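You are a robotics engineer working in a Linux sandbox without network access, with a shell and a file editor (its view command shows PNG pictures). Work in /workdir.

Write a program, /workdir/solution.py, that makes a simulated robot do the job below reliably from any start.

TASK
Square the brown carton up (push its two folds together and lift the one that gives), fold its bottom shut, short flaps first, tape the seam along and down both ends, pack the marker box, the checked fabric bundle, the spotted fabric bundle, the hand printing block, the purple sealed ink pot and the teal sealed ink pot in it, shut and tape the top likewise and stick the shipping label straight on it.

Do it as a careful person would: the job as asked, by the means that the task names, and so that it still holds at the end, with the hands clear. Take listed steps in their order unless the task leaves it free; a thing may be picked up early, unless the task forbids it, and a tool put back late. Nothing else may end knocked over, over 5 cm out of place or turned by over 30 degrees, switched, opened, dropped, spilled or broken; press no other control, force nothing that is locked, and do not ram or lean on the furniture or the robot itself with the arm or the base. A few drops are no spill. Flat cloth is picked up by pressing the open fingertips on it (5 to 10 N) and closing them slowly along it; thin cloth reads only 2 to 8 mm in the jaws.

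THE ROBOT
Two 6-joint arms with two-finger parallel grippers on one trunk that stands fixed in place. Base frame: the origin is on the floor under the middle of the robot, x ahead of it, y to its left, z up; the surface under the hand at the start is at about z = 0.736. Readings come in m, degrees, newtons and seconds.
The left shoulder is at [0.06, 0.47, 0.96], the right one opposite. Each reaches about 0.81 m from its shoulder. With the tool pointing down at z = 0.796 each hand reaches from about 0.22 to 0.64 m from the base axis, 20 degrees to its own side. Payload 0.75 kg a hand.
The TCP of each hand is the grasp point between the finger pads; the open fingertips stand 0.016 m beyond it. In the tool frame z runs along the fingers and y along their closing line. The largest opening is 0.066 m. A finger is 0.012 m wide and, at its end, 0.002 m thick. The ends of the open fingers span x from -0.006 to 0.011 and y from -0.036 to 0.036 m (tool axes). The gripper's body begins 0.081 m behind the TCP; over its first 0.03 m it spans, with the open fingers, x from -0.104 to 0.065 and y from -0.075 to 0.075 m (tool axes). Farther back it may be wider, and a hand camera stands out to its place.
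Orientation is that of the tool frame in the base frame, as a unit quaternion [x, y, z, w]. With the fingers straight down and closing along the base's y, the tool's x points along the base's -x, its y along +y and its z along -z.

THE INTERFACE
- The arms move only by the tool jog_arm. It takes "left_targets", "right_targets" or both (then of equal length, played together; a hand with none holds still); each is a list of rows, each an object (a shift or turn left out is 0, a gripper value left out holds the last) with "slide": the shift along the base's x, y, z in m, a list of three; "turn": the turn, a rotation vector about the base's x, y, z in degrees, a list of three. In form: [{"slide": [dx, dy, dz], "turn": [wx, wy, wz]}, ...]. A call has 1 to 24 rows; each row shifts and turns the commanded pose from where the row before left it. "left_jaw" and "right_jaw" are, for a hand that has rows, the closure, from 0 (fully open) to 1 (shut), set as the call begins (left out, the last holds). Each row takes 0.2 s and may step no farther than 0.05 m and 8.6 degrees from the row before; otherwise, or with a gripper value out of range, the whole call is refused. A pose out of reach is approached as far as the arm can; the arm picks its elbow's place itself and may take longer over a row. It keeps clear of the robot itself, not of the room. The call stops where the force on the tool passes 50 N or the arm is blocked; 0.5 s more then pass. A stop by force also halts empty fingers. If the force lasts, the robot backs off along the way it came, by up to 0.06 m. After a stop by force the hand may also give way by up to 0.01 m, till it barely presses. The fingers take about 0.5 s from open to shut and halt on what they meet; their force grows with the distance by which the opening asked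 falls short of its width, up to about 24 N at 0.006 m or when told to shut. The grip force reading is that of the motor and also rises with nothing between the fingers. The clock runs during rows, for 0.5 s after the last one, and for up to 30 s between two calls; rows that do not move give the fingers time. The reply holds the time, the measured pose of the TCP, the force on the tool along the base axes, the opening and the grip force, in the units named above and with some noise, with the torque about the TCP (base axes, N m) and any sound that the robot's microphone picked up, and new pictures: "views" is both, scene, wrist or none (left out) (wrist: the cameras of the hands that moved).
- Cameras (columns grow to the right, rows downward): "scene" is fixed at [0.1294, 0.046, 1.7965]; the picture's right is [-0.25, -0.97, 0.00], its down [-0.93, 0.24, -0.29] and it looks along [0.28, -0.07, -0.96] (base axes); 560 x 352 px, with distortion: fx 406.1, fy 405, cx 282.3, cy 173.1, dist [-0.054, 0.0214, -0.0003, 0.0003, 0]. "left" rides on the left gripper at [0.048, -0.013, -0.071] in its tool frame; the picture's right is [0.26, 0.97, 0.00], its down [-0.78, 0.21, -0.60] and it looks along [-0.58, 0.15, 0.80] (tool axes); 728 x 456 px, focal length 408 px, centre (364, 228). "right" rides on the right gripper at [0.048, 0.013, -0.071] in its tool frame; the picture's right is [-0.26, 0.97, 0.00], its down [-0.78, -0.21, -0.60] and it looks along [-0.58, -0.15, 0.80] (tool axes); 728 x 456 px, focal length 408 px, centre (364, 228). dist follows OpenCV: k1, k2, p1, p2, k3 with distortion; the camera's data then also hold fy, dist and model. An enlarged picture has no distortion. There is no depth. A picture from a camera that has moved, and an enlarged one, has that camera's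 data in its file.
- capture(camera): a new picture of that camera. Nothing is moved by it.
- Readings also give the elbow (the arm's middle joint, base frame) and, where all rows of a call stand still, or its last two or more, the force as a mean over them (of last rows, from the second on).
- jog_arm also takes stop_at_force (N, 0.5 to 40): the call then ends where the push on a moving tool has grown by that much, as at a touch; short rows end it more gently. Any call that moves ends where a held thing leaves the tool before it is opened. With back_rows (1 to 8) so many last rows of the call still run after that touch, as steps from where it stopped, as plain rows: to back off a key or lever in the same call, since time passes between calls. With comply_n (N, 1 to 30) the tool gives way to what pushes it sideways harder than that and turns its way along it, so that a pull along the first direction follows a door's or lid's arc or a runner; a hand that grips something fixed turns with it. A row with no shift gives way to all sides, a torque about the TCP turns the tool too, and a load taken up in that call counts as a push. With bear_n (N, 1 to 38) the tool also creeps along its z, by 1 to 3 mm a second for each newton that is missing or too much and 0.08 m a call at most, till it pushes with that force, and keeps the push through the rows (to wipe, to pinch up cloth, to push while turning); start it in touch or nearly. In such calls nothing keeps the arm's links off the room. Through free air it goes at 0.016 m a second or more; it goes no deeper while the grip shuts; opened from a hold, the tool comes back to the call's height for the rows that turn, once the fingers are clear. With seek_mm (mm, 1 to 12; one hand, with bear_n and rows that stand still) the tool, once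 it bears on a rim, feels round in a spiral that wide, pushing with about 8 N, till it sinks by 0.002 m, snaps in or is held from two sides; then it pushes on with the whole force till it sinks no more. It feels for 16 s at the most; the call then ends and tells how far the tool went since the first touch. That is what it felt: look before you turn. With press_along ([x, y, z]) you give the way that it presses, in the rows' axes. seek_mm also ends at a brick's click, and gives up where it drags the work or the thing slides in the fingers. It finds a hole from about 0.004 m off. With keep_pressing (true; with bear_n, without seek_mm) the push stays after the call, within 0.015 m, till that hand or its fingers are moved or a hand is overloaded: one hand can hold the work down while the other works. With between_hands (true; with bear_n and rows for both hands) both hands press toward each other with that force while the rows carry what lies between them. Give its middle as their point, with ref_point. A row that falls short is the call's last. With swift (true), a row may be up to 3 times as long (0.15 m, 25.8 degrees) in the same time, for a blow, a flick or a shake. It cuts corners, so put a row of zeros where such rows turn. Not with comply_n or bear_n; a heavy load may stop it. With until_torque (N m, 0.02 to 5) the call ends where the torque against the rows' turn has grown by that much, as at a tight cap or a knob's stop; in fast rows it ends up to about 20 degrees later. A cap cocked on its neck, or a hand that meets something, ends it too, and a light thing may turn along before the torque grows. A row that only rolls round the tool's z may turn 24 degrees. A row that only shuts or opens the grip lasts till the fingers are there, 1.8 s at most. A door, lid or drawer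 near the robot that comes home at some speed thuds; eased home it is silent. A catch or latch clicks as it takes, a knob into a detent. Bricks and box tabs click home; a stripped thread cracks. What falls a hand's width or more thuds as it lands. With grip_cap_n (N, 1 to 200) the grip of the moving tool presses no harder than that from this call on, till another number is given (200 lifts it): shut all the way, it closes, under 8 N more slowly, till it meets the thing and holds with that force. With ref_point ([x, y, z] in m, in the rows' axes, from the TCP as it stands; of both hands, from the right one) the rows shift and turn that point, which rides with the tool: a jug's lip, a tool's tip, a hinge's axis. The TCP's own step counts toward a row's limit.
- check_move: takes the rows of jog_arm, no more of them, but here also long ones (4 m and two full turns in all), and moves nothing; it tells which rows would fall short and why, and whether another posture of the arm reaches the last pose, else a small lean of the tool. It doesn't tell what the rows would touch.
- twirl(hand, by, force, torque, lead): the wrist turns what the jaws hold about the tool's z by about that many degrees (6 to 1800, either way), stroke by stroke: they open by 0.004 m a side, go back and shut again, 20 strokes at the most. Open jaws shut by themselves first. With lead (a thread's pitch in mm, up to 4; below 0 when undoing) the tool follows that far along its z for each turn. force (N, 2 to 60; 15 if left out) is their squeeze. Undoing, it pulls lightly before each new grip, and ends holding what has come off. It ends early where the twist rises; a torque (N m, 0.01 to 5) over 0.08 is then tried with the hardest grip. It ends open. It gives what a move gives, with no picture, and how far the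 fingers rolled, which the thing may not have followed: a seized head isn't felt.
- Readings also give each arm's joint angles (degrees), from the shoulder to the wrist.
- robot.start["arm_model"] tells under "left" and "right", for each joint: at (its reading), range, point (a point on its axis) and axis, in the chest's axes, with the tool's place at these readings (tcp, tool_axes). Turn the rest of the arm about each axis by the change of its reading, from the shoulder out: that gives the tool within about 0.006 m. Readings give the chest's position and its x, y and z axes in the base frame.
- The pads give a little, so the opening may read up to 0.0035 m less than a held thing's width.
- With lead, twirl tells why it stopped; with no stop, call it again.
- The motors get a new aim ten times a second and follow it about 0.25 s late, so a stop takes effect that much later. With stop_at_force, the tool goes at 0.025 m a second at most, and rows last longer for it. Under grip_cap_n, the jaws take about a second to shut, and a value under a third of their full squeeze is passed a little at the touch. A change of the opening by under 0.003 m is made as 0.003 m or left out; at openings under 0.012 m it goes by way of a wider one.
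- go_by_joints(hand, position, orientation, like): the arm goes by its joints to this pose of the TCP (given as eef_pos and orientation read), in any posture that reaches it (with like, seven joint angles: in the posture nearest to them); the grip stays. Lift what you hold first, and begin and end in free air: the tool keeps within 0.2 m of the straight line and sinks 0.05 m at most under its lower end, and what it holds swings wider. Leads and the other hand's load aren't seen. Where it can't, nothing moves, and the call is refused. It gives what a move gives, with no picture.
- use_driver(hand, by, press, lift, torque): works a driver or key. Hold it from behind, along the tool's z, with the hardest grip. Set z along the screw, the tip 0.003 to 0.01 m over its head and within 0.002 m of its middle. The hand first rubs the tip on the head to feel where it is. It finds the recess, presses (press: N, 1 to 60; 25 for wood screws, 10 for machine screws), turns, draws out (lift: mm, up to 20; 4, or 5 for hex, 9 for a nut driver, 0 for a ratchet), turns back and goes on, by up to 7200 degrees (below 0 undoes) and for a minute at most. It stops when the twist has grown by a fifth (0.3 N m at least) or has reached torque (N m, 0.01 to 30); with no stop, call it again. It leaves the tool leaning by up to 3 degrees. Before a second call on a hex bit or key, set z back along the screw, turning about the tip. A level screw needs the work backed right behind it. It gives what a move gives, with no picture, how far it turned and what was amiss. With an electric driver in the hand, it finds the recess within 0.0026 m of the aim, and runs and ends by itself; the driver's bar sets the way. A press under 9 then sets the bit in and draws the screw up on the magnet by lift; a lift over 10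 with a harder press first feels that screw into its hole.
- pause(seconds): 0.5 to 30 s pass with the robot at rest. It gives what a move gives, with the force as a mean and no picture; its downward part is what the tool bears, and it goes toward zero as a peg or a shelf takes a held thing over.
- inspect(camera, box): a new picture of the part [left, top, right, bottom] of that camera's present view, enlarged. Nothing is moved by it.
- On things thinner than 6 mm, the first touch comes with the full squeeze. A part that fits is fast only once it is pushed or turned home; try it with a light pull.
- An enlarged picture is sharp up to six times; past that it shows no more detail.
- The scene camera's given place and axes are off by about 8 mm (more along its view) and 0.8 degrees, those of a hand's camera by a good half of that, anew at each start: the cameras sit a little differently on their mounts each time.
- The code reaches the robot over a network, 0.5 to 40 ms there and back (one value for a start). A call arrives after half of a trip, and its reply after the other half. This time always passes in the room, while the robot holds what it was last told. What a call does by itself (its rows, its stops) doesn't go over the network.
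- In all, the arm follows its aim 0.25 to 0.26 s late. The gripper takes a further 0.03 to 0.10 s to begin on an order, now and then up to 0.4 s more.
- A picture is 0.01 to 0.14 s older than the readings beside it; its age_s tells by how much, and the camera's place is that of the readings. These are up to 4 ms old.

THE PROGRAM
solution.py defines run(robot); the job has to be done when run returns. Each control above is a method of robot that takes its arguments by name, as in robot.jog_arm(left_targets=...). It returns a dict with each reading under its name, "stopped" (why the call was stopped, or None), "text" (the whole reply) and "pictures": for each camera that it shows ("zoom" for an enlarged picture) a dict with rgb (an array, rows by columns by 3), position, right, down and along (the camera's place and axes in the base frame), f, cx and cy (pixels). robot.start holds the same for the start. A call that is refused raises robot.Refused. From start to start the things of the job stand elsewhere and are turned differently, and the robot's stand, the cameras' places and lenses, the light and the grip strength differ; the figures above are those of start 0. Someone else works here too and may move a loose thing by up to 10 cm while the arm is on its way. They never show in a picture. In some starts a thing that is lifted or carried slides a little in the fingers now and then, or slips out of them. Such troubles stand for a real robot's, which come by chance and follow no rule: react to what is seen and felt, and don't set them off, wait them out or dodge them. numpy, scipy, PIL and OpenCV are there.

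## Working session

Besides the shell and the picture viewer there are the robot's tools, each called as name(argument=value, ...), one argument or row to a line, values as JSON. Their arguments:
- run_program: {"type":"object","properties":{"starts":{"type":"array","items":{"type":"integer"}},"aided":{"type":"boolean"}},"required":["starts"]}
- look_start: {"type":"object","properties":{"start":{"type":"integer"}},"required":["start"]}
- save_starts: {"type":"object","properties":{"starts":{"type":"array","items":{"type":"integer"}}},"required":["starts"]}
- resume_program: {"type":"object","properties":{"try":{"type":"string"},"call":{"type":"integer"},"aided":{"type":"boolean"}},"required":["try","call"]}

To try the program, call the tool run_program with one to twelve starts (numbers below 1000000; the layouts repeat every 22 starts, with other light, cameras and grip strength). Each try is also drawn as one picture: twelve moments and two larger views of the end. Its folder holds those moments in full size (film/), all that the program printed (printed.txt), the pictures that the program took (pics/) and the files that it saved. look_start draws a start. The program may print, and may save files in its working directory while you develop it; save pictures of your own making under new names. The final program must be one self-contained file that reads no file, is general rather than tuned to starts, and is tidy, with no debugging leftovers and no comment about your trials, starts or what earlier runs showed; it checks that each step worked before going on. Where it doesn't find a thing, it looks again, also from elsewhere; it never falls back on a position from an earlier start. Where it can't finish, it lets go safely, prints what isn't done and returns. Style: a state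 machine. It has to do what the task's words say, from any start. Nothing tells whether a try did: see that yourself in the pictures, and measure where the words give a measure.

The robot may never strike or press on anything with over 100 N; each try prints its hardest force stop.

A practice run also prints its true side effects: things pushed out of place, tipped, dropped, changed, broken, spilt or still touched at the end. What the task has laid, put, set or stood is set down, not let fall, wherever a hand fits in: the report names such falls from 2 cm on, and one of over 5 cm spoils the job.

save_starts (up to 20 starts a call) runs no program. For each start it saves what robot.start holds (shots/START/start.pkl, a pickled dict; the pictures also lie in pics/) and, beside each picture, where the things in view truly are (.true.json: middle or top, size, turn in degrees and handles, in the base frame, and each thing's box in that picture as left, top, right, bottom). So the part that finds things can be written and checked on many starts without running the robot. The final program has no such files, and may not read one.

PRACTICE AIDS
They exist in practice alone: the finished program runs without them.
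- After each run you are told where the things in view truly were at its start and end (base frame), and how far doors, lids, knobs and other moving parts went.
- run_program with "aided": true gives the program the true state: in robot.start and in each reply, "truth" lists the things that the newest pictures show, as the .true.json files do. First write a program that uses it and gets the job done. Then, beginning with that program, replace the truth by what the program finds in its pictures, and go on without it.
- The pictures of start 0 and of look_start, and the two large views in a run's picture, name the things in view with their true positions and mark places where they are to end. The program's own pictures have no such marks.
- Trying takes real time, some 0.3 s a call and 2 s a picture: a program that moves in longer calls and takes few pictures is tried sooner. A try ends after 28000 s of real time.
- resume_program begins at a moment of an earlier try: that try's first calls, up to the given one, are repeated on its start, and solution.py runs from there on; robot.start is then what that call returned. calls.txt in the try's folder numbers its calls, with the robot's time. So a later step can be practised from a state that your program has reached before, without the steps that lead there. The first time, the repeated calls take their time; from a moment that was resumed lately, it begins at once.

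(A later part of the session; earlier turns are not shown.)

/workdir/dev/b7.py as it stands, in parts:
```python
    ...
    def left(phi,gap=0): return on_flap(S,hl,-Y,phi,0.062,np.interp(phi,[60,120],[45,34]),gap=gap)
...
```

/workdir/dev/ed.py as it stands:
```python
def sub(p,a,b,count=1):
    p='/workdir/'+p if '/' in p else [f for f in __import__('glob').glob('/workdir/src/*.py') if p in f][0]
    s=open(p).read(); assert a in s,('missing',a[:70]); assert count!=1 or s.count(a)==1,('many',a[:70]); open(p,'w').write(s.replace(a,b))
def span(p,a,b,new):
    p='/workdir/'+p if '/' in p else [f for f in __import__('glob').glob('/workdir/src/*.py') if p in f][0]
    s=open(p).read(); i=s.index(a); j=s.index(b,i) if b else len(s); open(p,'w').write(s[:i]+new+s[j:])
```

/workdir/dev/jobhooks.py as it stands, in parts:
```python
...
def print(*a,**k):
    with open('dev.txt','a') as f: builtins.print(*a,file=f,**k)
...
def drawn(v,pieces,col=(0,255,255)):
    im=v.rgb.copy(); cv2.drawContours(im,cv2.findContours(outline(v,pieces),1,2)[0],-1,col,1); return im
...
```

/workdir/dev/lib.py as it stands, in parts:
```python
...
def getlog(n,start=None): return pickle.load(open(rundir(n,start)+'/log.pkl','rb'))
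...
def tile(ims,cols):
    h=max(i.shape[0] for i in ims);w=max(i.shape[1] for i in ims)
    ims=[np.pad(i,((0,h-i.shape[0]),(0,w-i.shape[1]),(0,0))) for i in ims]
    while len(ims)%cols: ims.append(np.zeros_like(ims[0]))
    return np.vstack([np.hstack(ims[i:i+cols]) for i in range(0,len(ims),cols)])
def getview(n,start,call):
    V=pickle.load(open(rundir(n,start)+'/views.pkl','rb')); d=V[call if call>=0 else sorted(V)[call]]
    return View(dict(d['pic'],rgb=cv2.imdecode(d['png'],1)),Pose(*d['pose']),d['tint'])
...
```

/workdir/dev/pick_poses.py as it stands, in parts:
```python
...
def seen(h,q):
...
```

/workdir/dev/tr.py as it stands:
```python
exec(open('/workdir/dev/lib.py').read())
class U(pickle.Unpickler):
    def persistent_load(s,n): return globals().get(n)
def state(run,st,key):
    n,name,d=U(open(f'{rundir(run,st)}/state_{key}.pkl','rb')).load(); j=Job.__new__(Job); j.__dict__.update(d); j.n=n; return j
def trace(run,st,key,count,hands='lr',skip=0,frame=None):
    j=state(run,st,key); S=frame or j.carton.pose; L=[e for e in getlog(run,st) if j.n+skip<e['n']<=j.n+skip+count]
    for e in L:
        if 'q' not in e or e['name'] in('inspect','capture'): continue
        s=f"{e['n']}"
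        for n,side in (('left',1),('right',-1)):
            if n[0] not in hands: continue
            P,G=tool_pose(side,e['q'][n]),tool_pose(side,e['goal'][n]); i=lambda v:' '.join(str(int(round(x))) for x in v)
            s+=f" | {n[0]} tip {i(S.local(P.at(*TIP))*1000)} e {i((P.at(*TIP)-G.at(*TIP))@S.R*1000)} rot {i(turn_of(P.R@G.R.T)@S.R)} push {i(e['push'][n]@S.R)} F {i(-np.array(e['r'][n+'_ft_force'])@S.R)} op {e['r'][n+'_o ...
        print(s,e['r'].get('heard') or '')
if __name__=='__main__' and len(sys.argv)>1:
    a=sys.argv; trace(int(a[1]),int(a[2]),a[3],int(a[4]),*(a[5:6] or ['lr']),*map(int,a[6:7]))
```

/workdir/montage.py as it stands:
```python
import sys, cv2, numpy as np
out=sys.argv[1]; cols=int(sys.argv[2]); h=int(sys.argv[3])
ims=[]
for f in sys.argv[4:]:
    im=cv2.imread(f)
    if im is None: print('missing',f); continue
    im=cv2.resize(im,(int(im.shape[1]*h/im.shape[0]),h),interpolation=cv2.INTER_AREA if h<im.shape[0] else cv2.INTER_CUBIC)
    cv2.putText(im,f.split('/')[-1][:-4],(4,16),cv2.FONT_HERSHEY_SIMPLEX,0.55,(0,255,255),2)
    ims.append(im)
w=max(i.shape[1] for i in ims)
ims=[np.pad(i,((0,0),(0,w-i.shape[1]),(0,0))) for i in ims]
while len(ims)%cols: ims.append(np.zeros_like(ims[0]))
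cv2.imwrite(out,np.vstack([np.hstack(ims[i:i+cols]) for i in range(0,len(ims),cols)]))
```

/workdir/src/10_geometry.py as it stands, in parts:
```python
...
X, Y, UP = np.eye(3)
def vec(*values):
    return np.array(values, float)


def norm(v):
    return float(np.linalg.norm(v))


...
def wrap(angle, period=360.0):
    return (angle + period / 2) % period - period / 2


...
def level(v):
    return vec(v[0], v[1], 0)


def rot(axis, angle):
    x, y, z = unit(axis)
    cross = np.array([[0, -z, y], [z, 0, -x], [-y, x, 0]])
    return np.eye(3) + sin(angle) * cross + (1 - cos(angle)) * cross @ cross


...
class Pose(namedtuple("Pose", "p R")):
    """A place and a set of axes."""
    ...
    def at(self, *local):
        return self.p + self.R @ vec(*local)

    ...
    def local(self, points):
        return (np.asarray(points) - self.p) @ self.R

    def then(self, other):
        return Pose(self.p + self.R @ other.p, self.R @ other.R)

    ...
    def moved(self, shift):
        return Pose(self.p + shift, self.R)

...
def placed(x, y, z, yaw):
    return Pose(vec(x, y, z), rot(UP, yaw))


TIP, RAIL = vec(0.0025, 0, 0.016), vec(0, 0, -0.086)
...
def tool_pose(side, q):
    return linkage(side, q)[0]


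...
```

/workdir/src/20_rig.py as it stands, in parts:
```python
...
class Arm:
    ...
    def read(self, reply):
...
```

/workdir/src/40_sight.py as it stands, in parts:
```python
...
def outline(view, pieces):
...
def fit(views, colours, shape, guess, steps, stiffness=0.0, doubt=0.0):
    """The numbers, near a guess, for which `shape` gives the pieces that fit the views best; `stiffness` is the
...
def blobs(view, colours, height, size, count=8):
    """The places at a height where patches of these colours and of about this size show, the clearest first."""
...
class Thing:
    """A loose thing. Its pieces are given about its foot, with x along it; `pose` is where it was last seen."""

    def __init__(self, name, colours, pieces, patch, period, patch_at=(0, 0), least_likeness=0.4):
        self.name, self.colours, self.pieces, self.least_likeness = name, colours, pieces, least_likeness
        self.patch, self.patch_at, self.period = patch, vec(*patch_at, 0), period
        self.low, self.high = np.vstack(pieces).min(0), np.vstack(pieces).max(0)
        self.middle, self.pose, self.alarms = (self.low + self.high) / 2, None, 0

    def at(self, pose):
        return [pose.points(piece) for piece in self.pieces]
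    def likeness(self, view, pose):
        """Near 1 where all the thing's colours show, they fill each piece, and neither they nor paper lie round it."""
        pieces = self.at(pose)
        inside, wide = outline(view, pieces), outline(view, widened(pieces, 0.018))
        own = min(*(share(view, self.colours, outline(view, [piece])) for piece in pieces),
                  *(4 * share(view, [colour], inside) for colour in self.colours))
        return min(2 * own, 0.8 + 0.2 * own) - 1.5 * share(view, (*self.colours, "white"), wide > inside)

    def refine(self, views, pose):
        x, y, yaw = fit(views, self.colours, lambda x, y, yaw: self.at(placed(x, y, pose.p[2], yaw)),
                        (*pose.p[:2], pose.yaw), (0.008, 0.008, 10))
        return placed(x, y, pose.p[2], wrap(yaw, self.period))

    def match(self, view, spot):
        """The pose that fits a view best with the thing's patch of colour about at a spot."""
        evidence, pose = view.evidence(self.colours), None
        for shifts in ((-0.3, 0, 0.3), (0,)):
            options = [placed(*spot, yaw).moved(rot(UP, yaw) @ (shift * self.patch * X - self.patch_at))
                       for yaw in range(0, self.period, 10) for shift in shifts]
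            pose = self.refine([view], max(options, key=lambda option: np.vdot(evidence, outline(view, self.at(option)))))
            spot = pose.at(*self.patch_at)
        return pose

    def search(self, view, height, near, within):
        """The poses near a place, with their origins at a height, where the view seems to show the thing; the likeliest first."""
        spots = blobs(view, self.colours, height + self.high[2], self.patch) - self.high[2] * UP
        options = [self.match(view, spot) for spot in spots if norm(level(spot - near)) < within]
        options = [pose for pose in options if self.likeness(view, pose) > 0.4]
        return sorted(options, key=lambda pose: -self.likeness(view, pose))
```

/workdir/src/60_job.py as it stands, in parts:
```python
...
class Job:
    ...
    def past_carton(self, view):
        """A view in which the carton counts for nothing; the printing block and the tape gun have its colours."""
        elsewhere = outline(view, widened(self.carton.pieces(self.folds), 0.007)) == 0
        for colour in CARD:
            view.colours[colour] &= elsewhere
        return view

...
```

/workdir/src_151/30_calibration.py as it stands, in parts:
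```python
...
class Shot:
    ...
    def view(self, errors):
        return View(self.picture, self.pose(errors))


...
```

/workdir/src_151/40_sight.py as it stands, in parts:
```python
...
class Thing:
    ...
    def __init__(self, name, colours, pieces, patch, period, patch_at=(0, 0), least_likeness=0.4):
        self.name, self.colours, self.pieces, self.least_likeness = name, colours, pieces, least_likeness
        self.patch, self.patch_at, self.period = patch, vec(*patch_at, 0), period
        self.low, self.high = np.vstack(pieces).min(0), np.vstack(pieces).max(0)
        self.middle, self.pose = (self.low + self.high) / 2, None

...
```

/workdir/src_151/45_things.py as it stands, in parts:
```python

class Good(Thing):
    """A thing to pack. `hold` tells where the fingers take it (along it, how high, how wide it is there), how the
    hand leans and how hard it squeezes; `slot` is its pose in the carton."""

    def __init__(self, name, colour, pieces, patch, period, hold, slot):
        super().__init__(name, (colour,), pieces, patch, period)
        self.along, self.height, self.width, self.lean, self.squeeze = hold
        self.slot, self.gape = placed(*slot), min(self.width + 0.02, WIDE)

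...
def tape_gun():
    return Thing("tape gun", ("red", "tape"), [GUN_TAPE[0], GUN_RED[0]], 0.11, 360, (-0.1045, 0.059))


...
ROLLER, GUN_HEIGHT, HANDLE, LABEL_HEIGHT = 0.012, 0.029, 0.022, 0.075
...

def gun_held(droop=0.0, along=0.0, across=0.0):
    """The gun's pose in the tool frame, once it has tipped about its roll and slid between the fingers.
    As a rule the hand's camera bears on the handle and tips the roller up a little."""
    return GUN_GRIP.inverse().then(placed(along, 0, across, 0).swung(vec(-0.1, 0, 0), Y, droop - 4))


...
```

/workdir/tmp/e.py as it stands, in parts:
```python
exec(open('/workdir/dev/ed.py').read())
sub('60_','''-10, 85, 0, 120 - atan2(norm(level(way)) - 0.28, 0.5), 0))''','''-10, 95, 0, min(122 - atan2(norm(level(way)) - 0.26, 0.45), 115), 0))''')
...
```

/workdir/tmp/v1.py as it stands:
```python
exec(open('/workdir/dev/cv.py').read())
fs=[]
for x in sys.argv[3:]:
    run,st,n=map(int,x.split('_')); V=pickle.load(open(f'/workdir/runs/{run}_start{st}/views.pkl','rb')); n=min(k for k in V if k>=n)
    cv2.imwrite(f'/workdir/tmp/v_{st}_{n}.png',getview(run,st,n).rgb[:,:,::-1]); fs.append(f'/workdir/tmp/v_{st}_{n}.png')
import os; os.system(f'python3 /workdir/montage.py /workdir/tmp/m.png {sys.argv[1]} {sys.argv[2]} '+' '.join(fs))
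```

View /workdir/tmp/m.png

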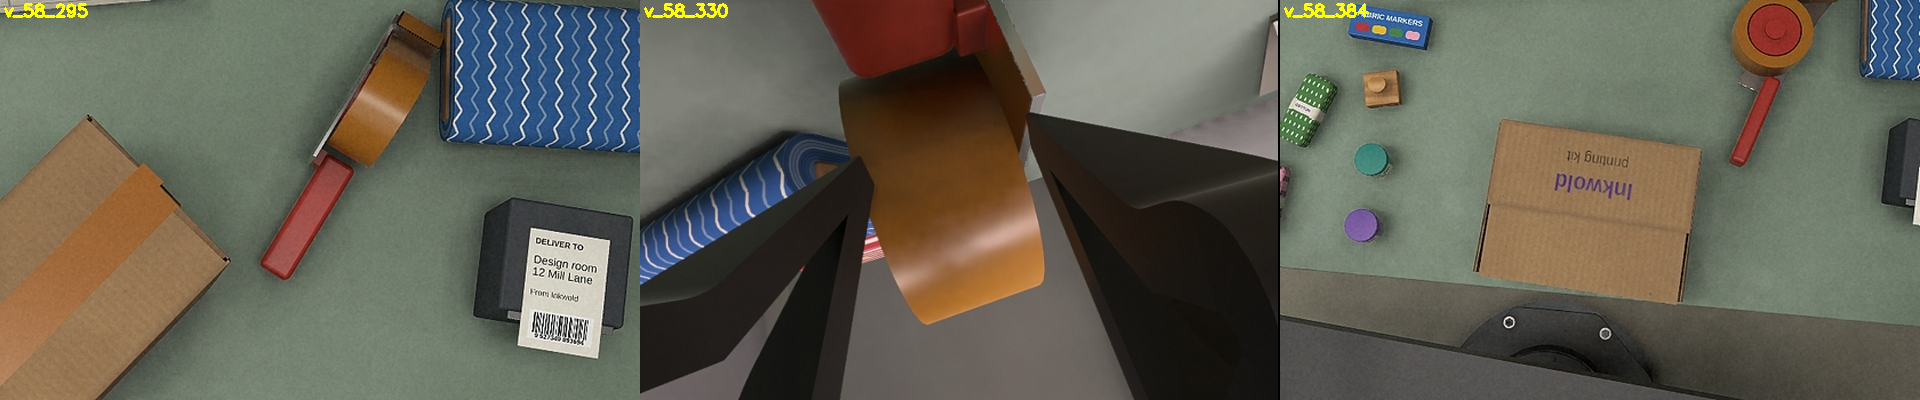

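```bash
cd /workdir; cat tmp/gd.py | head -30; cat > tmp/h5.py <<'E'
exec(open('/workdir/dev/cv.py').read())
import re
tot=0
for f in sorted(glob.glob('/workdir/runs/1[0-9][0-9]_start*/dev.txt')):
    s=open(f).read()
    if '== 0 get_ready' not in s: continue
    tot+='take_gun' in s
    run,st=f.split('/')[3].split('_start')
    for m in re.finditer(r'\n(\d+) STOPPED[^\n]*right hand\): the held thing left[^\n]*\n(?:[^=\n][^\n]*\n)*?(\w+): stopped',s):
        if 'gun' not in m[2] and 'tape' not in m[2]: continue
        n=int(m[1]); L=getlog(run,st); e=[e for e in L if e['n']==n][0]
        tip=tool_pose(-1,e['q']['right']).at(*TIP)
        ts=[(x['n'],t) for x in L if x['n']>n for t in (x['r'].get('truth') or []) if 'gun' in t['name']][:1] if 0 else []
        print(run,st,n,m[2],tip.round(2),[k for k in e if k not in('r',)] if 0 else '')
print(tot)
E
python3 tmp/h5.py; sed -n 1,58p dev/jobhooks.py | cut -c1-220
```

```text
exec(open('/workdir/dev/cv.py').read())
for x in sys.argv[1:]:
    run,st,a,b=map(int,x.split('_')); print('--',x)
    for e in getlog(run,st):
        if a<=e['n']<=b and 'q' in e:
            P=tool_pose(-1,e['q']['right']); r=e['r']; G=P.then(gun_held()); t=[t for t in r.get('truth') or [] if t['name']=='red tape gun']
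            if 'right_opening' not in r and not t: continue
            print(e['n'],e['name'][:5],len(e['kw'].get('right_targets',[])),'t',round(r.get('clock',0)),e['q']['right'].round().astype(int),'g',(G.R[2]*-1).round(1),'op',r.get('right_opening'),r.get('right_grip_force'),t and ((G.local(t[0]['centre'])-(-0.1415,0.0505,-0.002))*1000).round().astype(int),t and t[0]['tilt'],round(math.degrees(math.acos(G.R[2,2]))),r.get('heard') or '',(r.get('stopped') or '')[11:18])
114 14 708 put_gun_back [ 0.6  -0.27  0.93] 
128 1 693 tape_near_end [ 0.58 -0.2   1.06] 
128 12 320 put_gun_back [ 0.46 -0.33  0.81] 
128 15 211 take_gun [ 0.48 -0.38  0.88] 
133 37 256 take_gun [ 0.44 -0.4   0.79] 
133 40 287 put_gun_back [ 0.46 -0.38  0.86] 
135 27 328 put_gun_back [ 0.52 -0.33  1.03] 
136 41 286 put_gun_back [ 0.53 -0.31  1.05] 
136 42 735 put_gun_back [ 0.5  -0.36  0.99] 
144 1043 703 take_gun [ 0.47 -0.31  0.78] 
152 58 283 put_gun_back [ 0.56 -0.29  0.79] 
152 67 212 take_gun [ 0.53 -0.32  0.89] 
152 67 745 put_gun_back [ 0.55 -0.31  0.97] 
103


import pickle, glob, traceback
np.set_printoptions(precision=4,suppress=True,linewidth=200)
LOG=[]; RESUME=None; STOP=None; SNAPS=(); BASE=[0]
import builtins
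def print(*a,**k):
    with open('dev.txt','a') as f: builtins.print(*a,file=f,**k)
def N(): return BASE[0]+len(LOG)
_call=Rig.call
def _logged(self,control,**kw):
    try: r=_call(self,control,**kw)
    except Trouble:
        LOG.append(dict(n=N()+1,name=control,kw=kw,r={},pics={})); raise
    LOG.append(dict(n=N()+1,name=control,kw=kw,goal={a.name:a.goal_q for a in self.arms},q={a.name:a.q for a in self.arms},push={a.name:a.push for a in self.arms},
        r={k:v for k,v in r.items() if k!='pictures'},pics={k:{a:b for a,b in v.items() if a!='rgb'} for k,v in (r.get('pictures') or {}).items()}))
    if r.get('stopped'): print(N(),'STOPPED',r['stopped'][:100])
    for line in r.get('text','').split('\n'):
        if ('heard' in line and 'rip' not in line and 'snap' not in line) or 'short' in line: print(N(),'NOTE',line[:170])
    return r
Rig.call=_logged
VIEWS={}
_view=Rig.view_of
def _viewed(self,picture,arm=None):
    v=_view(self,picture,arm)
    if picture is not self.scene_picture and v.tint is not None:
        VIEWS[N()]=dict(pic={k:x for k,x in picture.items() if k!='rgb'},png=cv2.imencode('.png',v.rgb)[1],pose=tuple(v.pose),tint=v.tint,cam=arm.name if arm else 'zoom')
    return v
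Rig.view_of=_viewed
LASTFIT=[None]; _fit=fit
def fit(*a,**k): LASTFIT[0]=_fit(*a,**k); return LASTFIT[0]
_sc=tape_contrast
def tape_contrast(*a):
    c=_sc(*a); print(f'      contrast {c.min():.2f} {np.median(c):.2f}'); return c
def truths():
    for e in LOG[::-1]:
        if e['r'].get('truth'): return e['r']['truth']
    return []
def truth(name):
    for e in LOG[::-1]:
        for t in e['r'].get('truth') or []:
            if t['name']==name: return t
def wall():
    w=[x['now'] if 'back' not in x['name'] else 180-x['now'] for x in truths() if x['name'].endswith('wall')]; return w[0] if w else None
def flapstate(): return ' '.join(f"{x['name'].split()[2][0]}{x['name'].split()[3][0]}{x['now']:.0f}" for x in truths() if 'flap' in x['name'] and abs(x['now'])>2.5 and abs(x['now']-90)>0.7)
def cstat(job,tag=''):
    t=truth('brown carton'); c=job.carton
    if not t: return
    mine=min((c.pose.at(*(s*(HALF_WIDE*heading(c.corner-90)+X*BOARD/2)+UP*(c.rim-WALL/2))) for s in (1,-1)),key=lambda p:norm(p-t['centre']))
    print(f"   {N()} {tag} seen {c.pose.p[:2].round(3)} {bearing(c.pose.R[:,1])-90:.0f} th {c.corner:.0f}/{wall() and round(wall())} err {np.round((mine-t['centre'])*1000)} {wrap(bearing(c.pose.R[:,1])-t['yaw'],180):.1f}
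def show(job,tag,*arms):
    for a in arms or job.rig.arms:
        print(f'   {N()} {tag} {a.name[0]}',a.q.round(),'e',np.round((a.pose.p-a.goal.p)*1000,1),'F',np.round(job.rig.reply[a.name+'_ft_force']),'op',round(a.opening*1000,1))
def snap(job,name,centre=None,radius=0.24):
    v=job.rig.overlook(np.asarray(job.carton.middle if centre is None else centre,float),radius); cv2.imwrite(f's{N():03d}_{name}.png',v.rgb[:,:,::-1]); return v
def wsnap(job,name,arm):
    v=job.rig.look(arm); cv2.imwrite(f's{N():03d}_{name}.png',v.rgb[:,:,::-1]); return v
def lab(job,tag,arm=None):
```

```bash
cd /workdir; grep -l "left hand): the held" runs/1*/dev.txt | head -20; python3 tmp/gd.py 152_58_276_285 152_67_207_214 152_67_738_747
```

```text
runs/102_start4/dev.txt
runs/110_start17/dev.txt
runs/128_start9/dev.txt
runs/133_start25/dev.txt
runs/144_start1015/dev.txt
-- 152_58_276_285
276 jog_a 12 t 412 [ 82  19  70 131 -56  32] g [ 0.9 -0.4  0. ] op 0.022 30.3 [-6 -4  6] 90 92  
277 jog_a 7 t 415 [ 67  11  66 154 -54  13] g [ 1.  -0.3  0. ] op 0.022 29.9 [-4 -4  6] 90 92  
278 inspe 0 t 0 [ 67  11  66 154 -54  13] g [ 1.  -0.3  0. ] op None None [-4 -4  6] 90 92  
279 jog_a 0 t 417 [ 66  11  66 154 -54  13] g [ 1.  -0.3  0. ] op 0.022 31.0 [-5 -4  6] 90 92  
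280 jog_a 0 t 420 [ 66  11  66 154 -54  13] g [ 1.  -0.3  0. ] op 0.022 29.8 [-5 -4  6] 90 92  
281 jog_a 13 t 424 [ 46  11  83 123 -38 -29] g [ 0.2 -0.9 -0.3] op 0.022 30.1 [-8  0  3] 70 70  
282 jog_a 12 t 427 [ 28  12  98  92 -22 -66] g [-0.5 -0.3 -0.8] op 0.022 29.6 [-7  4  3] 36 35  
283 jog_a 13 t 430 [ 28  32 108  92 -22 -66] g [-0.1 -0.  -1. ] op 0.0 23.4 [ 22  -7 -40] 90 5 thud row 13 
284 go_by 0 t 431 [ 28  32 108  92 -22 -66] g [-0.1 -0.  -1. ] op 0.0 23.1 [ 22  -7 -40] 90 5  
285 jog_a 2 t 432 [ 28  32 108  92 -22 -67] g [-0.1 -0.  -1. ] op 0.0 23.7 [ 23  -7 -40] 90 5  
-- 152_67_207_214
207 jog_a 3 t 308 [ 21  27 131  22 -22 -12] g [-0.1 -0.  -1. ] op 0.0444 0.1 [  1  -1 -17] 0 4  
208 jog_a 10 t 311 [ 21  31 130  19 -25  -9] g [-0.1 -0.  -1. ] op 0.0444 0.0 [ 0 -1  5] 6 4  
209 jog_a 3 t 312 [ 21  31 130  20 -25  -9] g [-0.1 -0.  -1. ] op 0.022 23.2 [0 2 4] 6 5  
210 jog_a 6 t 314 [ 21  22 131  30 -17 -20] g [-0.  0. -1.] op 0.022 23.3 [0 2 4] 4 3  
211 captu 0 t 0 [ 21  22 131  30 -17 -20] g [-0.  0. -1.] op None None [0 2 4] 4 3  
212 jog_a 15 t 317 [ 21  13 127  28 -17 -18] g [-0.3 -0.  -1. ] op 0.0 18.2 [ -80  -31 -132] 0 17  row 6 (
213 jog_a 2 t 318 [ 22  12 127  30 -17 -20] g [-0.3 -0.  -1. ] op 0.0 18.4 [ -78  -31 -132] 0 17  
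214 jog_a 3 t 319 [ 22  12 127  28 -17 -18] g [-0.3 -0.  -1. ] op 0.016 0.1 [ -80  -32 -133] 0 17  
-- 152_67_738_747
738 jog_a 12 t 1088 [ 82  24  78 124 -49  45] g [ 0.9 -0.4  0. ] op 0.022 22.7 [-4 -2  4] 89 91  
739 jog_a 7 t 1090 [ 67  12  80 148 -42  22] g [ 1.  -0.3  0. ] op 0.022 23.4 [-4 -2  3] 89 91 snap 
740 inspe 0 t 0 [ 67  12  80 148 -42  22] g [ 1.  -0.3  0. ] op None None [-4 -2  3] 89 91  
741 jog_a 0 t 1092 [ 67  12  80 148 -42  22] g [ 1.  -0.3  0. ] op 0.022 22.5 [-4 -1  3] 89 91  
742 jog_a 0 t 1096 [ 67  12  80 148 -42  22] g [ 1.  -0.3  0. ] op 0.022 23.1 [-4 -1  3] 89 91  
743 jog_a 14 t 1100 [ 44   3 100  89 -29   3] g [ 0.1 -1.  -0.2] op 0.022 23.0 [-5  3  3] 78 79  
744 jog_a 14 t 1103 [ 21  -5 119  30 -17 -20] g [-0.7 -0.1 -0.7] op 0.022 23.2 [-2  2  5] 45 42  
745 jog_a 15 t 1105 [ 21   6 124  29 -17 -19] g [-0.4 -0.1 -0.9] op 0.0 17.2 [  20  -52 -268] 0 27 thud row 7 (
746 go_by 0 t 1106 [ 21   6 124  29 -17 -19] g [-0.4 -0.1 -0.9] op 0.0 17.0 [  20  -52 -268] 0 27  
747 jog_a 2 t 1107 [ 21   6 124  30 -17 -20] g [-0.4 -0.1 -0.9] op 0.0 17.1 [  20  -49 -268] 0 27  
```

```bash
cd /workdir; cat > tmp/h5.py <<'E'
exec(open('/workdir/dev/cv.py').read())
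for run,st,n in ((114,14,708),(128,1,693),(128,12,320),(128,15,211),(133,37,256),(133,40,287),(135,27,328),(136,41,286),(136,42,735),(144,1043,703),(152,58,283),(152,67,212),(152,67,745)):
    L=getlog(run,st)
    ts=[(x['n'],t) for x in L if x['n']>n for t in (x['r'].get('truth') or []) if 'gun' in t['name']]
    t0=[t for x in L if x['n']<60 for t in (x['r'].get('truth') or []) if 'gun' in t['name']][0]
    if ts:
        k,t=ts[min(2,len(ts)-1)]; e=ts[-1][1]
        print(run,st,n,k,'tilt',t['tilt'],'shift',((np.array(t['centre'])-t0['centre'])*1000).round(),'yaw',round(wrap(t['yaw']-t0['yaw'])),'| end',e['tilt'],((np.array(e['centre'])-t0['centre'])*1000).round(),round(wrap(e['yaw']-t0['yaw'])))
print(t0)
E
python3 tmp/h5.py
```

```text
114 14 708 711 tilt 176 shift [147. 161.  -2.] yaw -3 | end 175 [147. 163.  -1.] -3
128 1 693 787 tilt 176 shift [158. 393.  -2.] yaw -103 | end 176 [158. 393.  -2.] -103
128 12 320 323 tilt 0 shift [54. 35.  0.] yaw 23 | end 0 [1. 1. 0.] 3
128 15 211 227 tilt 0 shift [ 16. -15.   0.] yaw 0 | end 0 [6. 4. 0.] 7
133 37 256 259 tilt 0 shift [ 0. -3.  0.] yaw 2 | end 0 [5. 0. 0.] 0
133 40 287 290 tilt 0 shift [110.  57.   0.] yaw 3 | end 0 [7. 3. 0.] 4
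135 27 328 331 tilt 0 shift [149.  46.   0.] yaw 12 | end 0 [-2.  1.  0.] 3
136 41 286 289 tilt 0 shift [104. 199.   0.] yaw 84 | end 0 [105. 175.   0.] 47
136 42 735 738 tilt 0 shift [156.   8.   0.] yaw -26 | end 0 [156.   8.   0.] -26
144 1043 703 706 tilt 0 shift [5. 6. 0.] yaw -1 | end 0 [10. -3.  0.] -2
152 58 283 286 tilt 90 shift [ 35. -12.  17.] yaw -16 | end 0 [9. 2. 0.] 1
152 67 212 229 tilt 0 shift [  3. -11.   0.] yaw -30 | end 0 [-1.  0.  0.] 7
152 67 745 748 tilt 0 shift [192.  13.   0.] yaw 1 | end 0 [-1.  0.  0.] 7
{'name': 'red tape gun', 'centre': [0.513, -0.317, 0.763], 'size': [0.307, 0.125, 0.058], 'yaw': 9.0, 'tilt': 0, 'foot_top_z': [0.734, 0.792], 'handles': [[0.423, -0.348, 0.763]]}
```

```bash
cd /workdir; python3 - <<'E'
import pickle
for r in ('114_start14','128_start1'):
    V=pickle.load(open(f'runs/{r}/views.pkl','rb')); print([(k,V[k]['cam'][0]) for k in V if 690<k<800])
E
python3 tmp/v1.py 3 400 114_14_712 114_14_722 128_1_700 152_58_298 152_58_312 152_58_318
```

```text
[(703, 'z'), (718, 'z'), (722, 'z'), (723, 'z'), (733, 'z'), (734, 'z'), (735, 'z'), (752, 'z'), (755, 'z'), (768, 'z'), (772, 'z'), (773, 'z'), (789, 'z')]
[(701, 'z'), (702, 'z'), (703, 'z'), (712, 'z'), (713, 'z'), (714, 'z'), (728, 'z'), (756, 'z'), (768, 'z'), (769, 'z'), (770, 'z'), (771, 'z'), (785, 'z')]
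```

View /workdir/tmp/m.png

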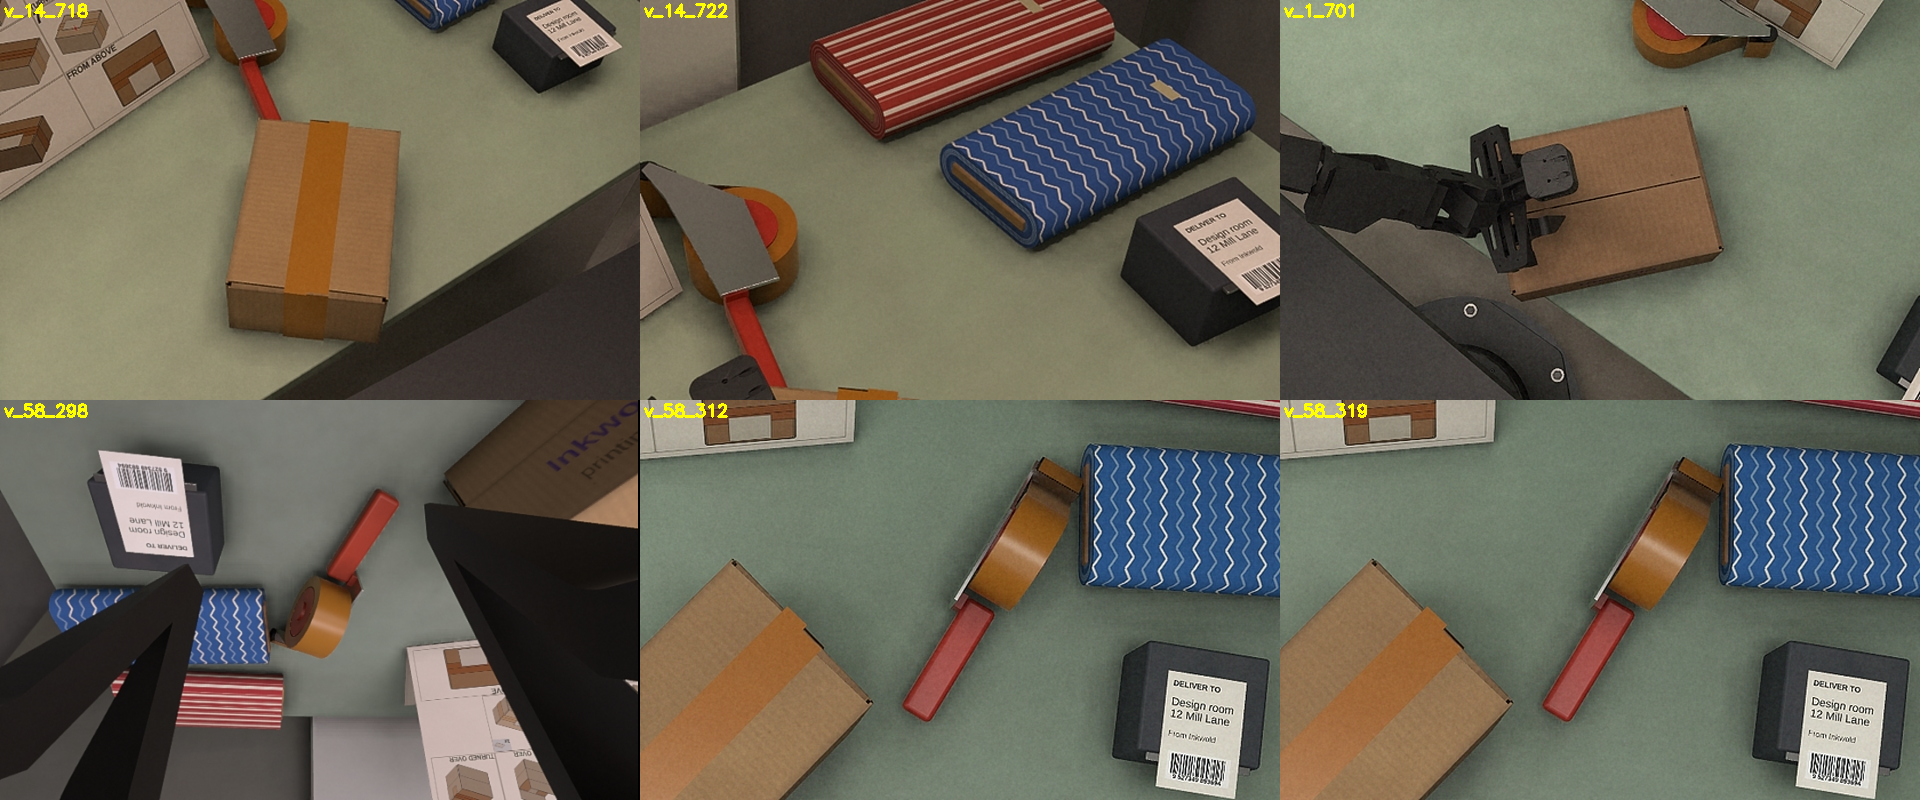

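```bash
cd /workdir; sed -n 1,104p src/10_geometry.py | grep -v "^$" | tail -52; sed -n 135,170p dev/jobhooks.py | cut -c1-250; cat dev/mk.sh
```

```text
class Trouble(Exception):
    """A step did not work."""
# ---------------------------------------------------------------- geometry
# Lengths are in metres and angles in degrees.
X, Y, UP = np.eye(3)
def vec(*values):
    return np.array(values, float)
def norm(v):
    return float(np.linalg.norm(v))
def unit(v):
    return np.asarray(v, float) / norm(v)
def sin(angle):
    return math.sin(math.radians(angle))
def cos(angle):
    return math.cos(math.radians(angle))
def atan2(y, x):
    return math.degrees(math.atan2(y, x))
def wrap(angle, period=360.0):
    return (angle + period / 2) % period - period / 2
def heading(angle):
    return vec(cos(angle), sin(angle), 0)
def bearing(v):
    return atan2(v[1], v[0])
def level(v):
    return vec(v[0], v[1], 0)
def rot(axis, angle):
    x, y, z = unit(axis)
    cross = np.array([[0, -z, y], [z, 0, -x], [-y, x, 0]])
    return np.eye(3) + sin(angle) * cross + (1 - cos(angle)) * cross @ cross
def turned(turn):
    return Rotation.from_rotvec(turn, degrees=True).as_matrix()
def turn_of(axes):
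    return Rotation.from_matrix(axes).as_rotvec(degrees=True)
def frame(z, y):
    """Axes with the given z, and a y as near to the given one as may be."""
    z = unit(z)
    y = unit(y - z * (y @ z))
    return np.column_stack([np.cross(y, z), y, z])
def pitched(direction, tilt):
    """Tool axes that lean from straight down toward a level direction, with the jaws closing across it."""
    return frame(direction * sin(tilt) - UP * cos(tilt), np.cross(UP, direction))
class Pose(namedtuple("Pose", "p R")):
    """A place and a set of axes."""
    @property
    def yaw(self):
        return bearing(self.R[:, 0])
    def at(self, *local):
        return self.p + self.R @ vec(*local)
    def points(self, local):
        return self.p + np.asarray(local) @ self.R.T
    def local(self, points):
        return (np.asarray(points) - self.p) @ self.R
    global ROBOT,RESUME
    ROBOT=robot
    try:
        if RESUME:
            if isinstance(RESUME,list):
                def off(r):
                    d=_U(open(f'/workdir/runs/{r[0]}/state_{r[1]}.pkl','rb')).load()[2]['rig'].reply
                    return sum(norm(np.subtract(d[k],robot.start[k])) for k in ('left_eef_pos','right_eef_pos'))+0.0005*abs(d['clock']-robot.start['clock'])
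                RESUME=min(RESUME,key=off); print(RESUME)
            job=DevJob.__new__(DevJob)
            BASE[0],name,d=_U(open(f'/workdir/runs/{RESUME[0]}/state_{RESUME[1]}.pkl','rb')).load(); d.setdefault('levered',name in ('carry_over','fold_front','fold_back')); d['gun'].pieces=tape_gun().pieces; job.__dict__.update(d)
            if 'patch' in globals(): patch(job)
            state=getattr(job,RESUME[2] if len(RESUME)>2 else name)
            while state: state=job.step(state)
        else: job=DevJob(robot); job.run()
        with open('state_end.pkl','wb') as f: _P(f).dump((N(),'end',job.__dict__))
        print('end',N())
    except Exception: print(traceback.format_exc()[-900:])
    finally: pickle.dump(LOG,open('log.pkl','wb')); pickle.dump(VIEWS,open('views.pkl','wb'))
#!/bin/bash
# mk.sh 'python config lines' [extra files]
cd /workdir/dev; c="$1"; shift; (cat ../src/*.py jobhooks.py "$@"; echo; echo "$c") > ../solution.py; python3 -m py_compile ../solution.py
```

```bash
cd /workdir; cp -r src src_152; cat > tmp/e1.py <<'E'
exec(open('/workdir/dev/ed.py').read())
sub('40_','''    """A loose thing. Its pieces are given about its foot, with x along it; `pose` is where it was last seen."""
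''','''    """A loose thing. Its pieces are given about its foot, with x along it; `pose` is where it was last seen,
    and `lies` holds the ways in which it may lie."""

    lies, alarms = [placed(0, 0, 0, 0)], 0
''')
sub('40_','self.middle, self.pose, self.alarms = (self.low + self.high) / 2, None, 0','self.middle, self.pose = (self.low + self.high) / 2, None')
span('40_','    def refine(self','class Good','''    def refine(self, views, pose):
        def shifted(x, y, yaw):
            return Pose(vec(x, y, pose.p[2]), rot(UP, yaw - pose.yaw) @ pose.R)

        x, y, yaw = fit(views, self.colours, lambda *place: self.at(shifted(*place)), (*pose.p[:2], pose.yaw), (0.008, 0.008, 10))
        return shifted(x, y, wrap(yaw, self.period))

    def match(self, view, spot):
        """The pose that fits a view best with the thing's patch of colour about at a spot."""
        evidence = view.evidence(self.colours)

        def covered(pose):
            return np.vdot(evidence, outline(view, self.at(pose)))

        def fitted(lie):
            turns, middle, pose = [placed(*spot, yaw).then(lie) for yaw in range(0, self.period, 10)], spot, None
            for shifts in ((-0.3, 0, 0.3), (0,)):
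                options = [turn.moved(level(middle - turn.at(*self.patch_at - shift * self.patch * X))) for turn in turns for shift in shifts]
                pose = self.refine([view], max(options, key=covered))
                middle = pose.at(*self.patch_at)
            return pose

        return max(map(fitted, self.lies), key=covered)

    def search(self, view, height, near, within):
        """The poses near a place, with their origins at a height, where the view seems to show the thing; the likeliest first."""
        spots = blobs(view, self.colours, height + self.high[2], self.patch) - self.high[2] * UP
        options = [self.match(view, spot) for spot in spots if norm(level(spot - near)) < within]
        options = [pose for pose in options if self.likeness(view, pose) > 0.4]
        return sorted(options, key=lambda pose: -self.likeness(view, pose))


''')
sub('45_','''

def gun_held(''','''GUN_TAIL = vec(-0.26, 0.034, 0)
# Once it has fallen, it may also stand on its roller and its handle, or on its roll, or lie upside down.
GUN_LIES = [Pose(height * UP, rot(Y, pitch) @ rot(X, roll)) for roll, pitch, height in ((0, 0, 0), (90, -6.8, -0.017), (180, 0, -0.004))]


def gun_held(''')
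E
python3 tmp/e1.py; cat > tmp/h6.py <<'E'
exec(open('/workdir/dev/cv.py').read())
ims=[]
for x in sys.argv[1:]:
    run,st,n=map(int,x.split('_')); v=getview(run,st,n); L=getlog(run,st)
    t=[t for e in L if e['n']>=n for t in (e['r'].get('truth') or []) if 'gun' in t['name']][0]
    j=state(run,st,'take_gun'); v=j.past_carton(v) if 0 else v
    g=tape_gun(); g.lies=GUN_LIES; t0=time.time()
    P=g.search(v,j.table+GUN_HEIGHT,np.array(t['centre']),0.12); im=v.rgb.copy()
    for p in P[:1]:
        sc=[]
        for lie in GUN_LIES:
            g.lies=[lie]; q=g.match(v,vec(*p.at(*g.patch_at)[:2],j.table+GUN_HEIGHT)); sc.append(np.vdot(v.evidence(g.colours),outline(v,g.at(q))))
        print(x,'tilt',t['tilt'],'seen',round(math.degrees(math.acos(p.R[2,2]))),'lik %.2f'%g.likeness(v,p),np.round(np.array(sc)/max(sc),2),((p.local(t['centre'])-(-0.1415,0.0505,-0.002))*1000).round(),round(wrap(p.yaw-t['yaw'])),round(time.time()-t0,1)); drawn(v,g.at(p),im=im)
    if not P: print(x,'none')
    ims.append(cv2.resize(im,(560,352)))
out(tile(ims,3))
E
python3 tmp/h6.py 114_14_718 114_14_722 114_14_723 152_58_295 152_58_298 152_58_312 128_1_702 128_1_713 128_1_770
```

```text
Traceback (most recent call last):
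  File "/workdir/tmp/e1.py", line 9, in <module>
    span('40_','    def refine(self','class Good','''    def refine(self, views, pose):
    ~~~~^^^^^^^^^^^^^^^^^^^^^^^^^^^^^^^^^^^^^^^^^^^^^^^^^^^^^^^^^^^^^^^^^^^^^^^^^^^^^^^
  File "<string>", line 6, in span
ValueError: substring not found
Traceback (most recent call last):
  File "/workdir/tmp/h6.py", line 5, in <module>
    t=[t for e in L if e['n']>=n for t in (e['r'].get('truth') or []) if 'gun' in t['name']][0]
      ~~~~~~~~~~~~~~~~~~~~~~~~~~~~~~~~~~~~~~~~~~~~~~~~~~~~~~~~~~~~~~~~~~~~~~~~~~~~~~~~~~~~~~^^^
IndexError: list index out of range
```

View /workdir/tmp/m.png

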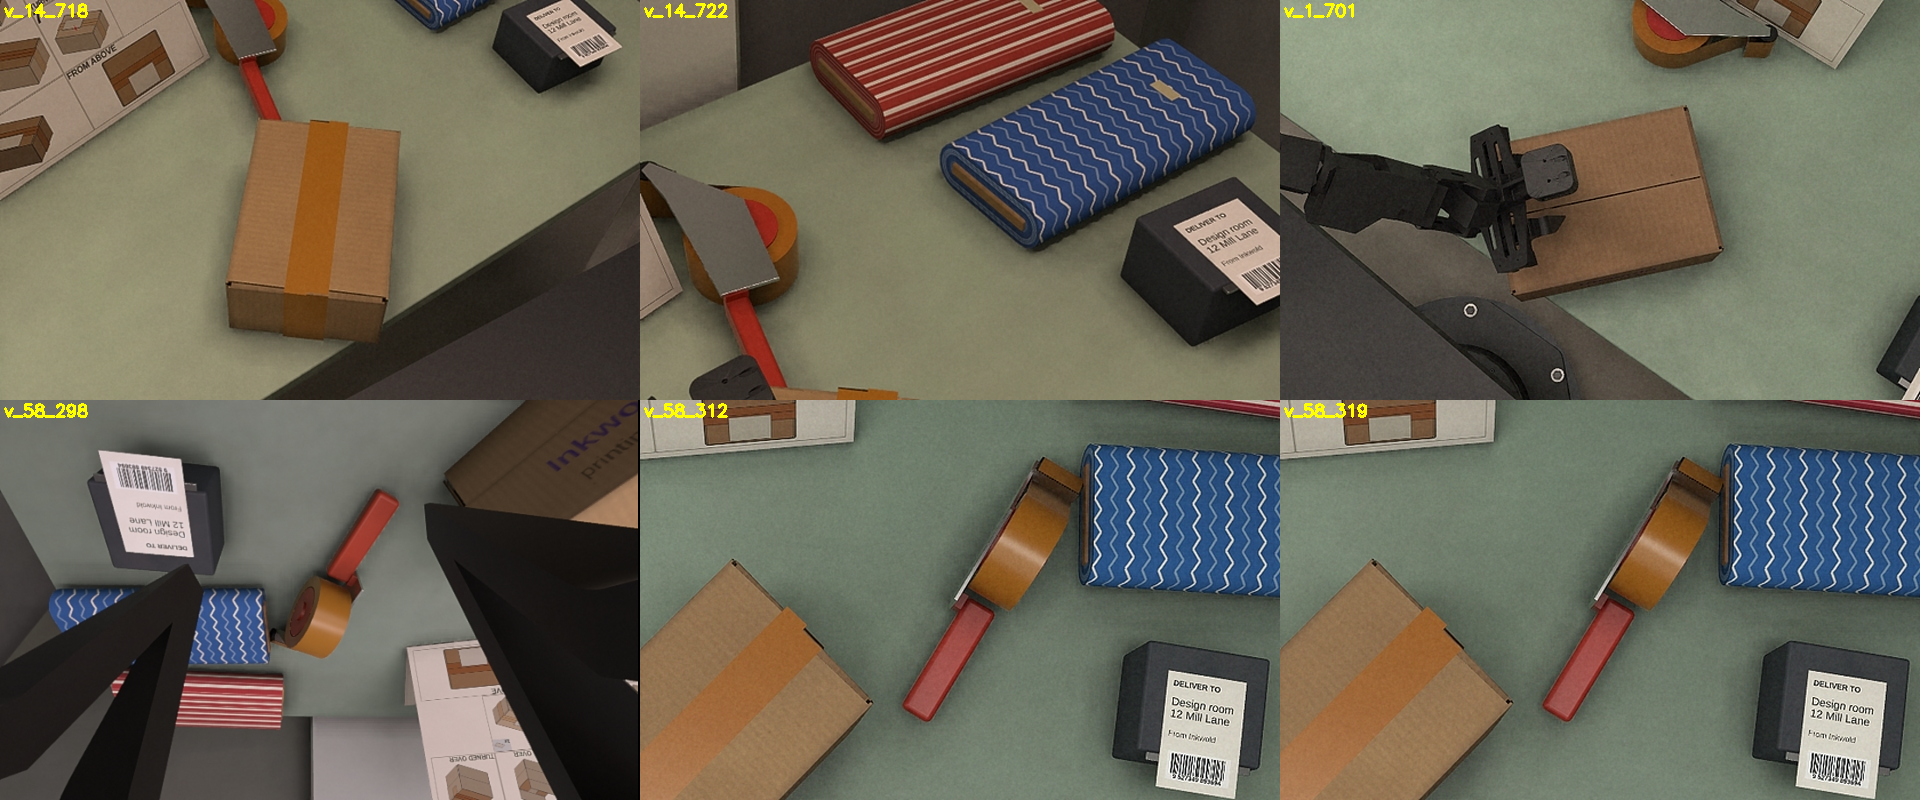

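```bash
cd /workdir; cp src_152/* src/; python3 - <<'E'
s=open('/workdir/tmp/e1.py').read().replace("'class Good',","None,").replace("""-self.likeness(view, pose))


''')""","""-self.likeness(view, pose))
''')""").replace("on its roller and its handle, or on its roll, or lie","on its roller and its handle, or lie")
open('/workdir/tmp/e1.py','w').write(s)
s=open('/workdir/tmp/h6.py').read().replace("""t=[t for e in L if e['n']>=n for t in (e['r'].get('truth') or []) if 'gun' in t['name']][0]""","""t=min([(abs(e['n']-n)+1000*(e['n']<n-12),i,t) for i,e in enumerate(L) for t in (e['r'].get('truth') or []) if 'gun' in t['name']])[2]""")
open('/workdir/tmp/h6.py','w').write(s)
E
python3 tmp/e1.py && python3 tmp/h6.py 114_14_718 114_14_722 114_14_723 152_58_295 152_58_298 152_58_312 128_1_712 128_1_713 128_1_770
```

```text
114_14_718 tilt 175 seen 180 lik 0.64 [0.75 0.59 1.  ] [-13.  -5.  -1.] -3 0.6
114_14_722 tilt 175 seen 180 lik 0.67 [0.75 0.67 1.  ] [-12.  -1.  -1.] -3 0.6
114_14_723 tilt 175 seen 180 lik 0.67 [0.81 0.66 1.  ] [-12.  -2.  -1.] -3 0.6
152_58_295 tilt 90 seen 90 lik 0.80 [0.48 1.   0.56] [-7.  1. -1.] 1 0.7
152_58_298 tilt 90 seen 90 lik 0.86 [0.75 1.   0.67] [-6.  1.  0.] 0 0.9
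152_58_312 tilt 90 seen 90 lik 0.80 [0.47 1.   0.56] [-7.  1. -1.] 1 0.7
128_1_712 none
128_1_713 none
128_1_770 none
```

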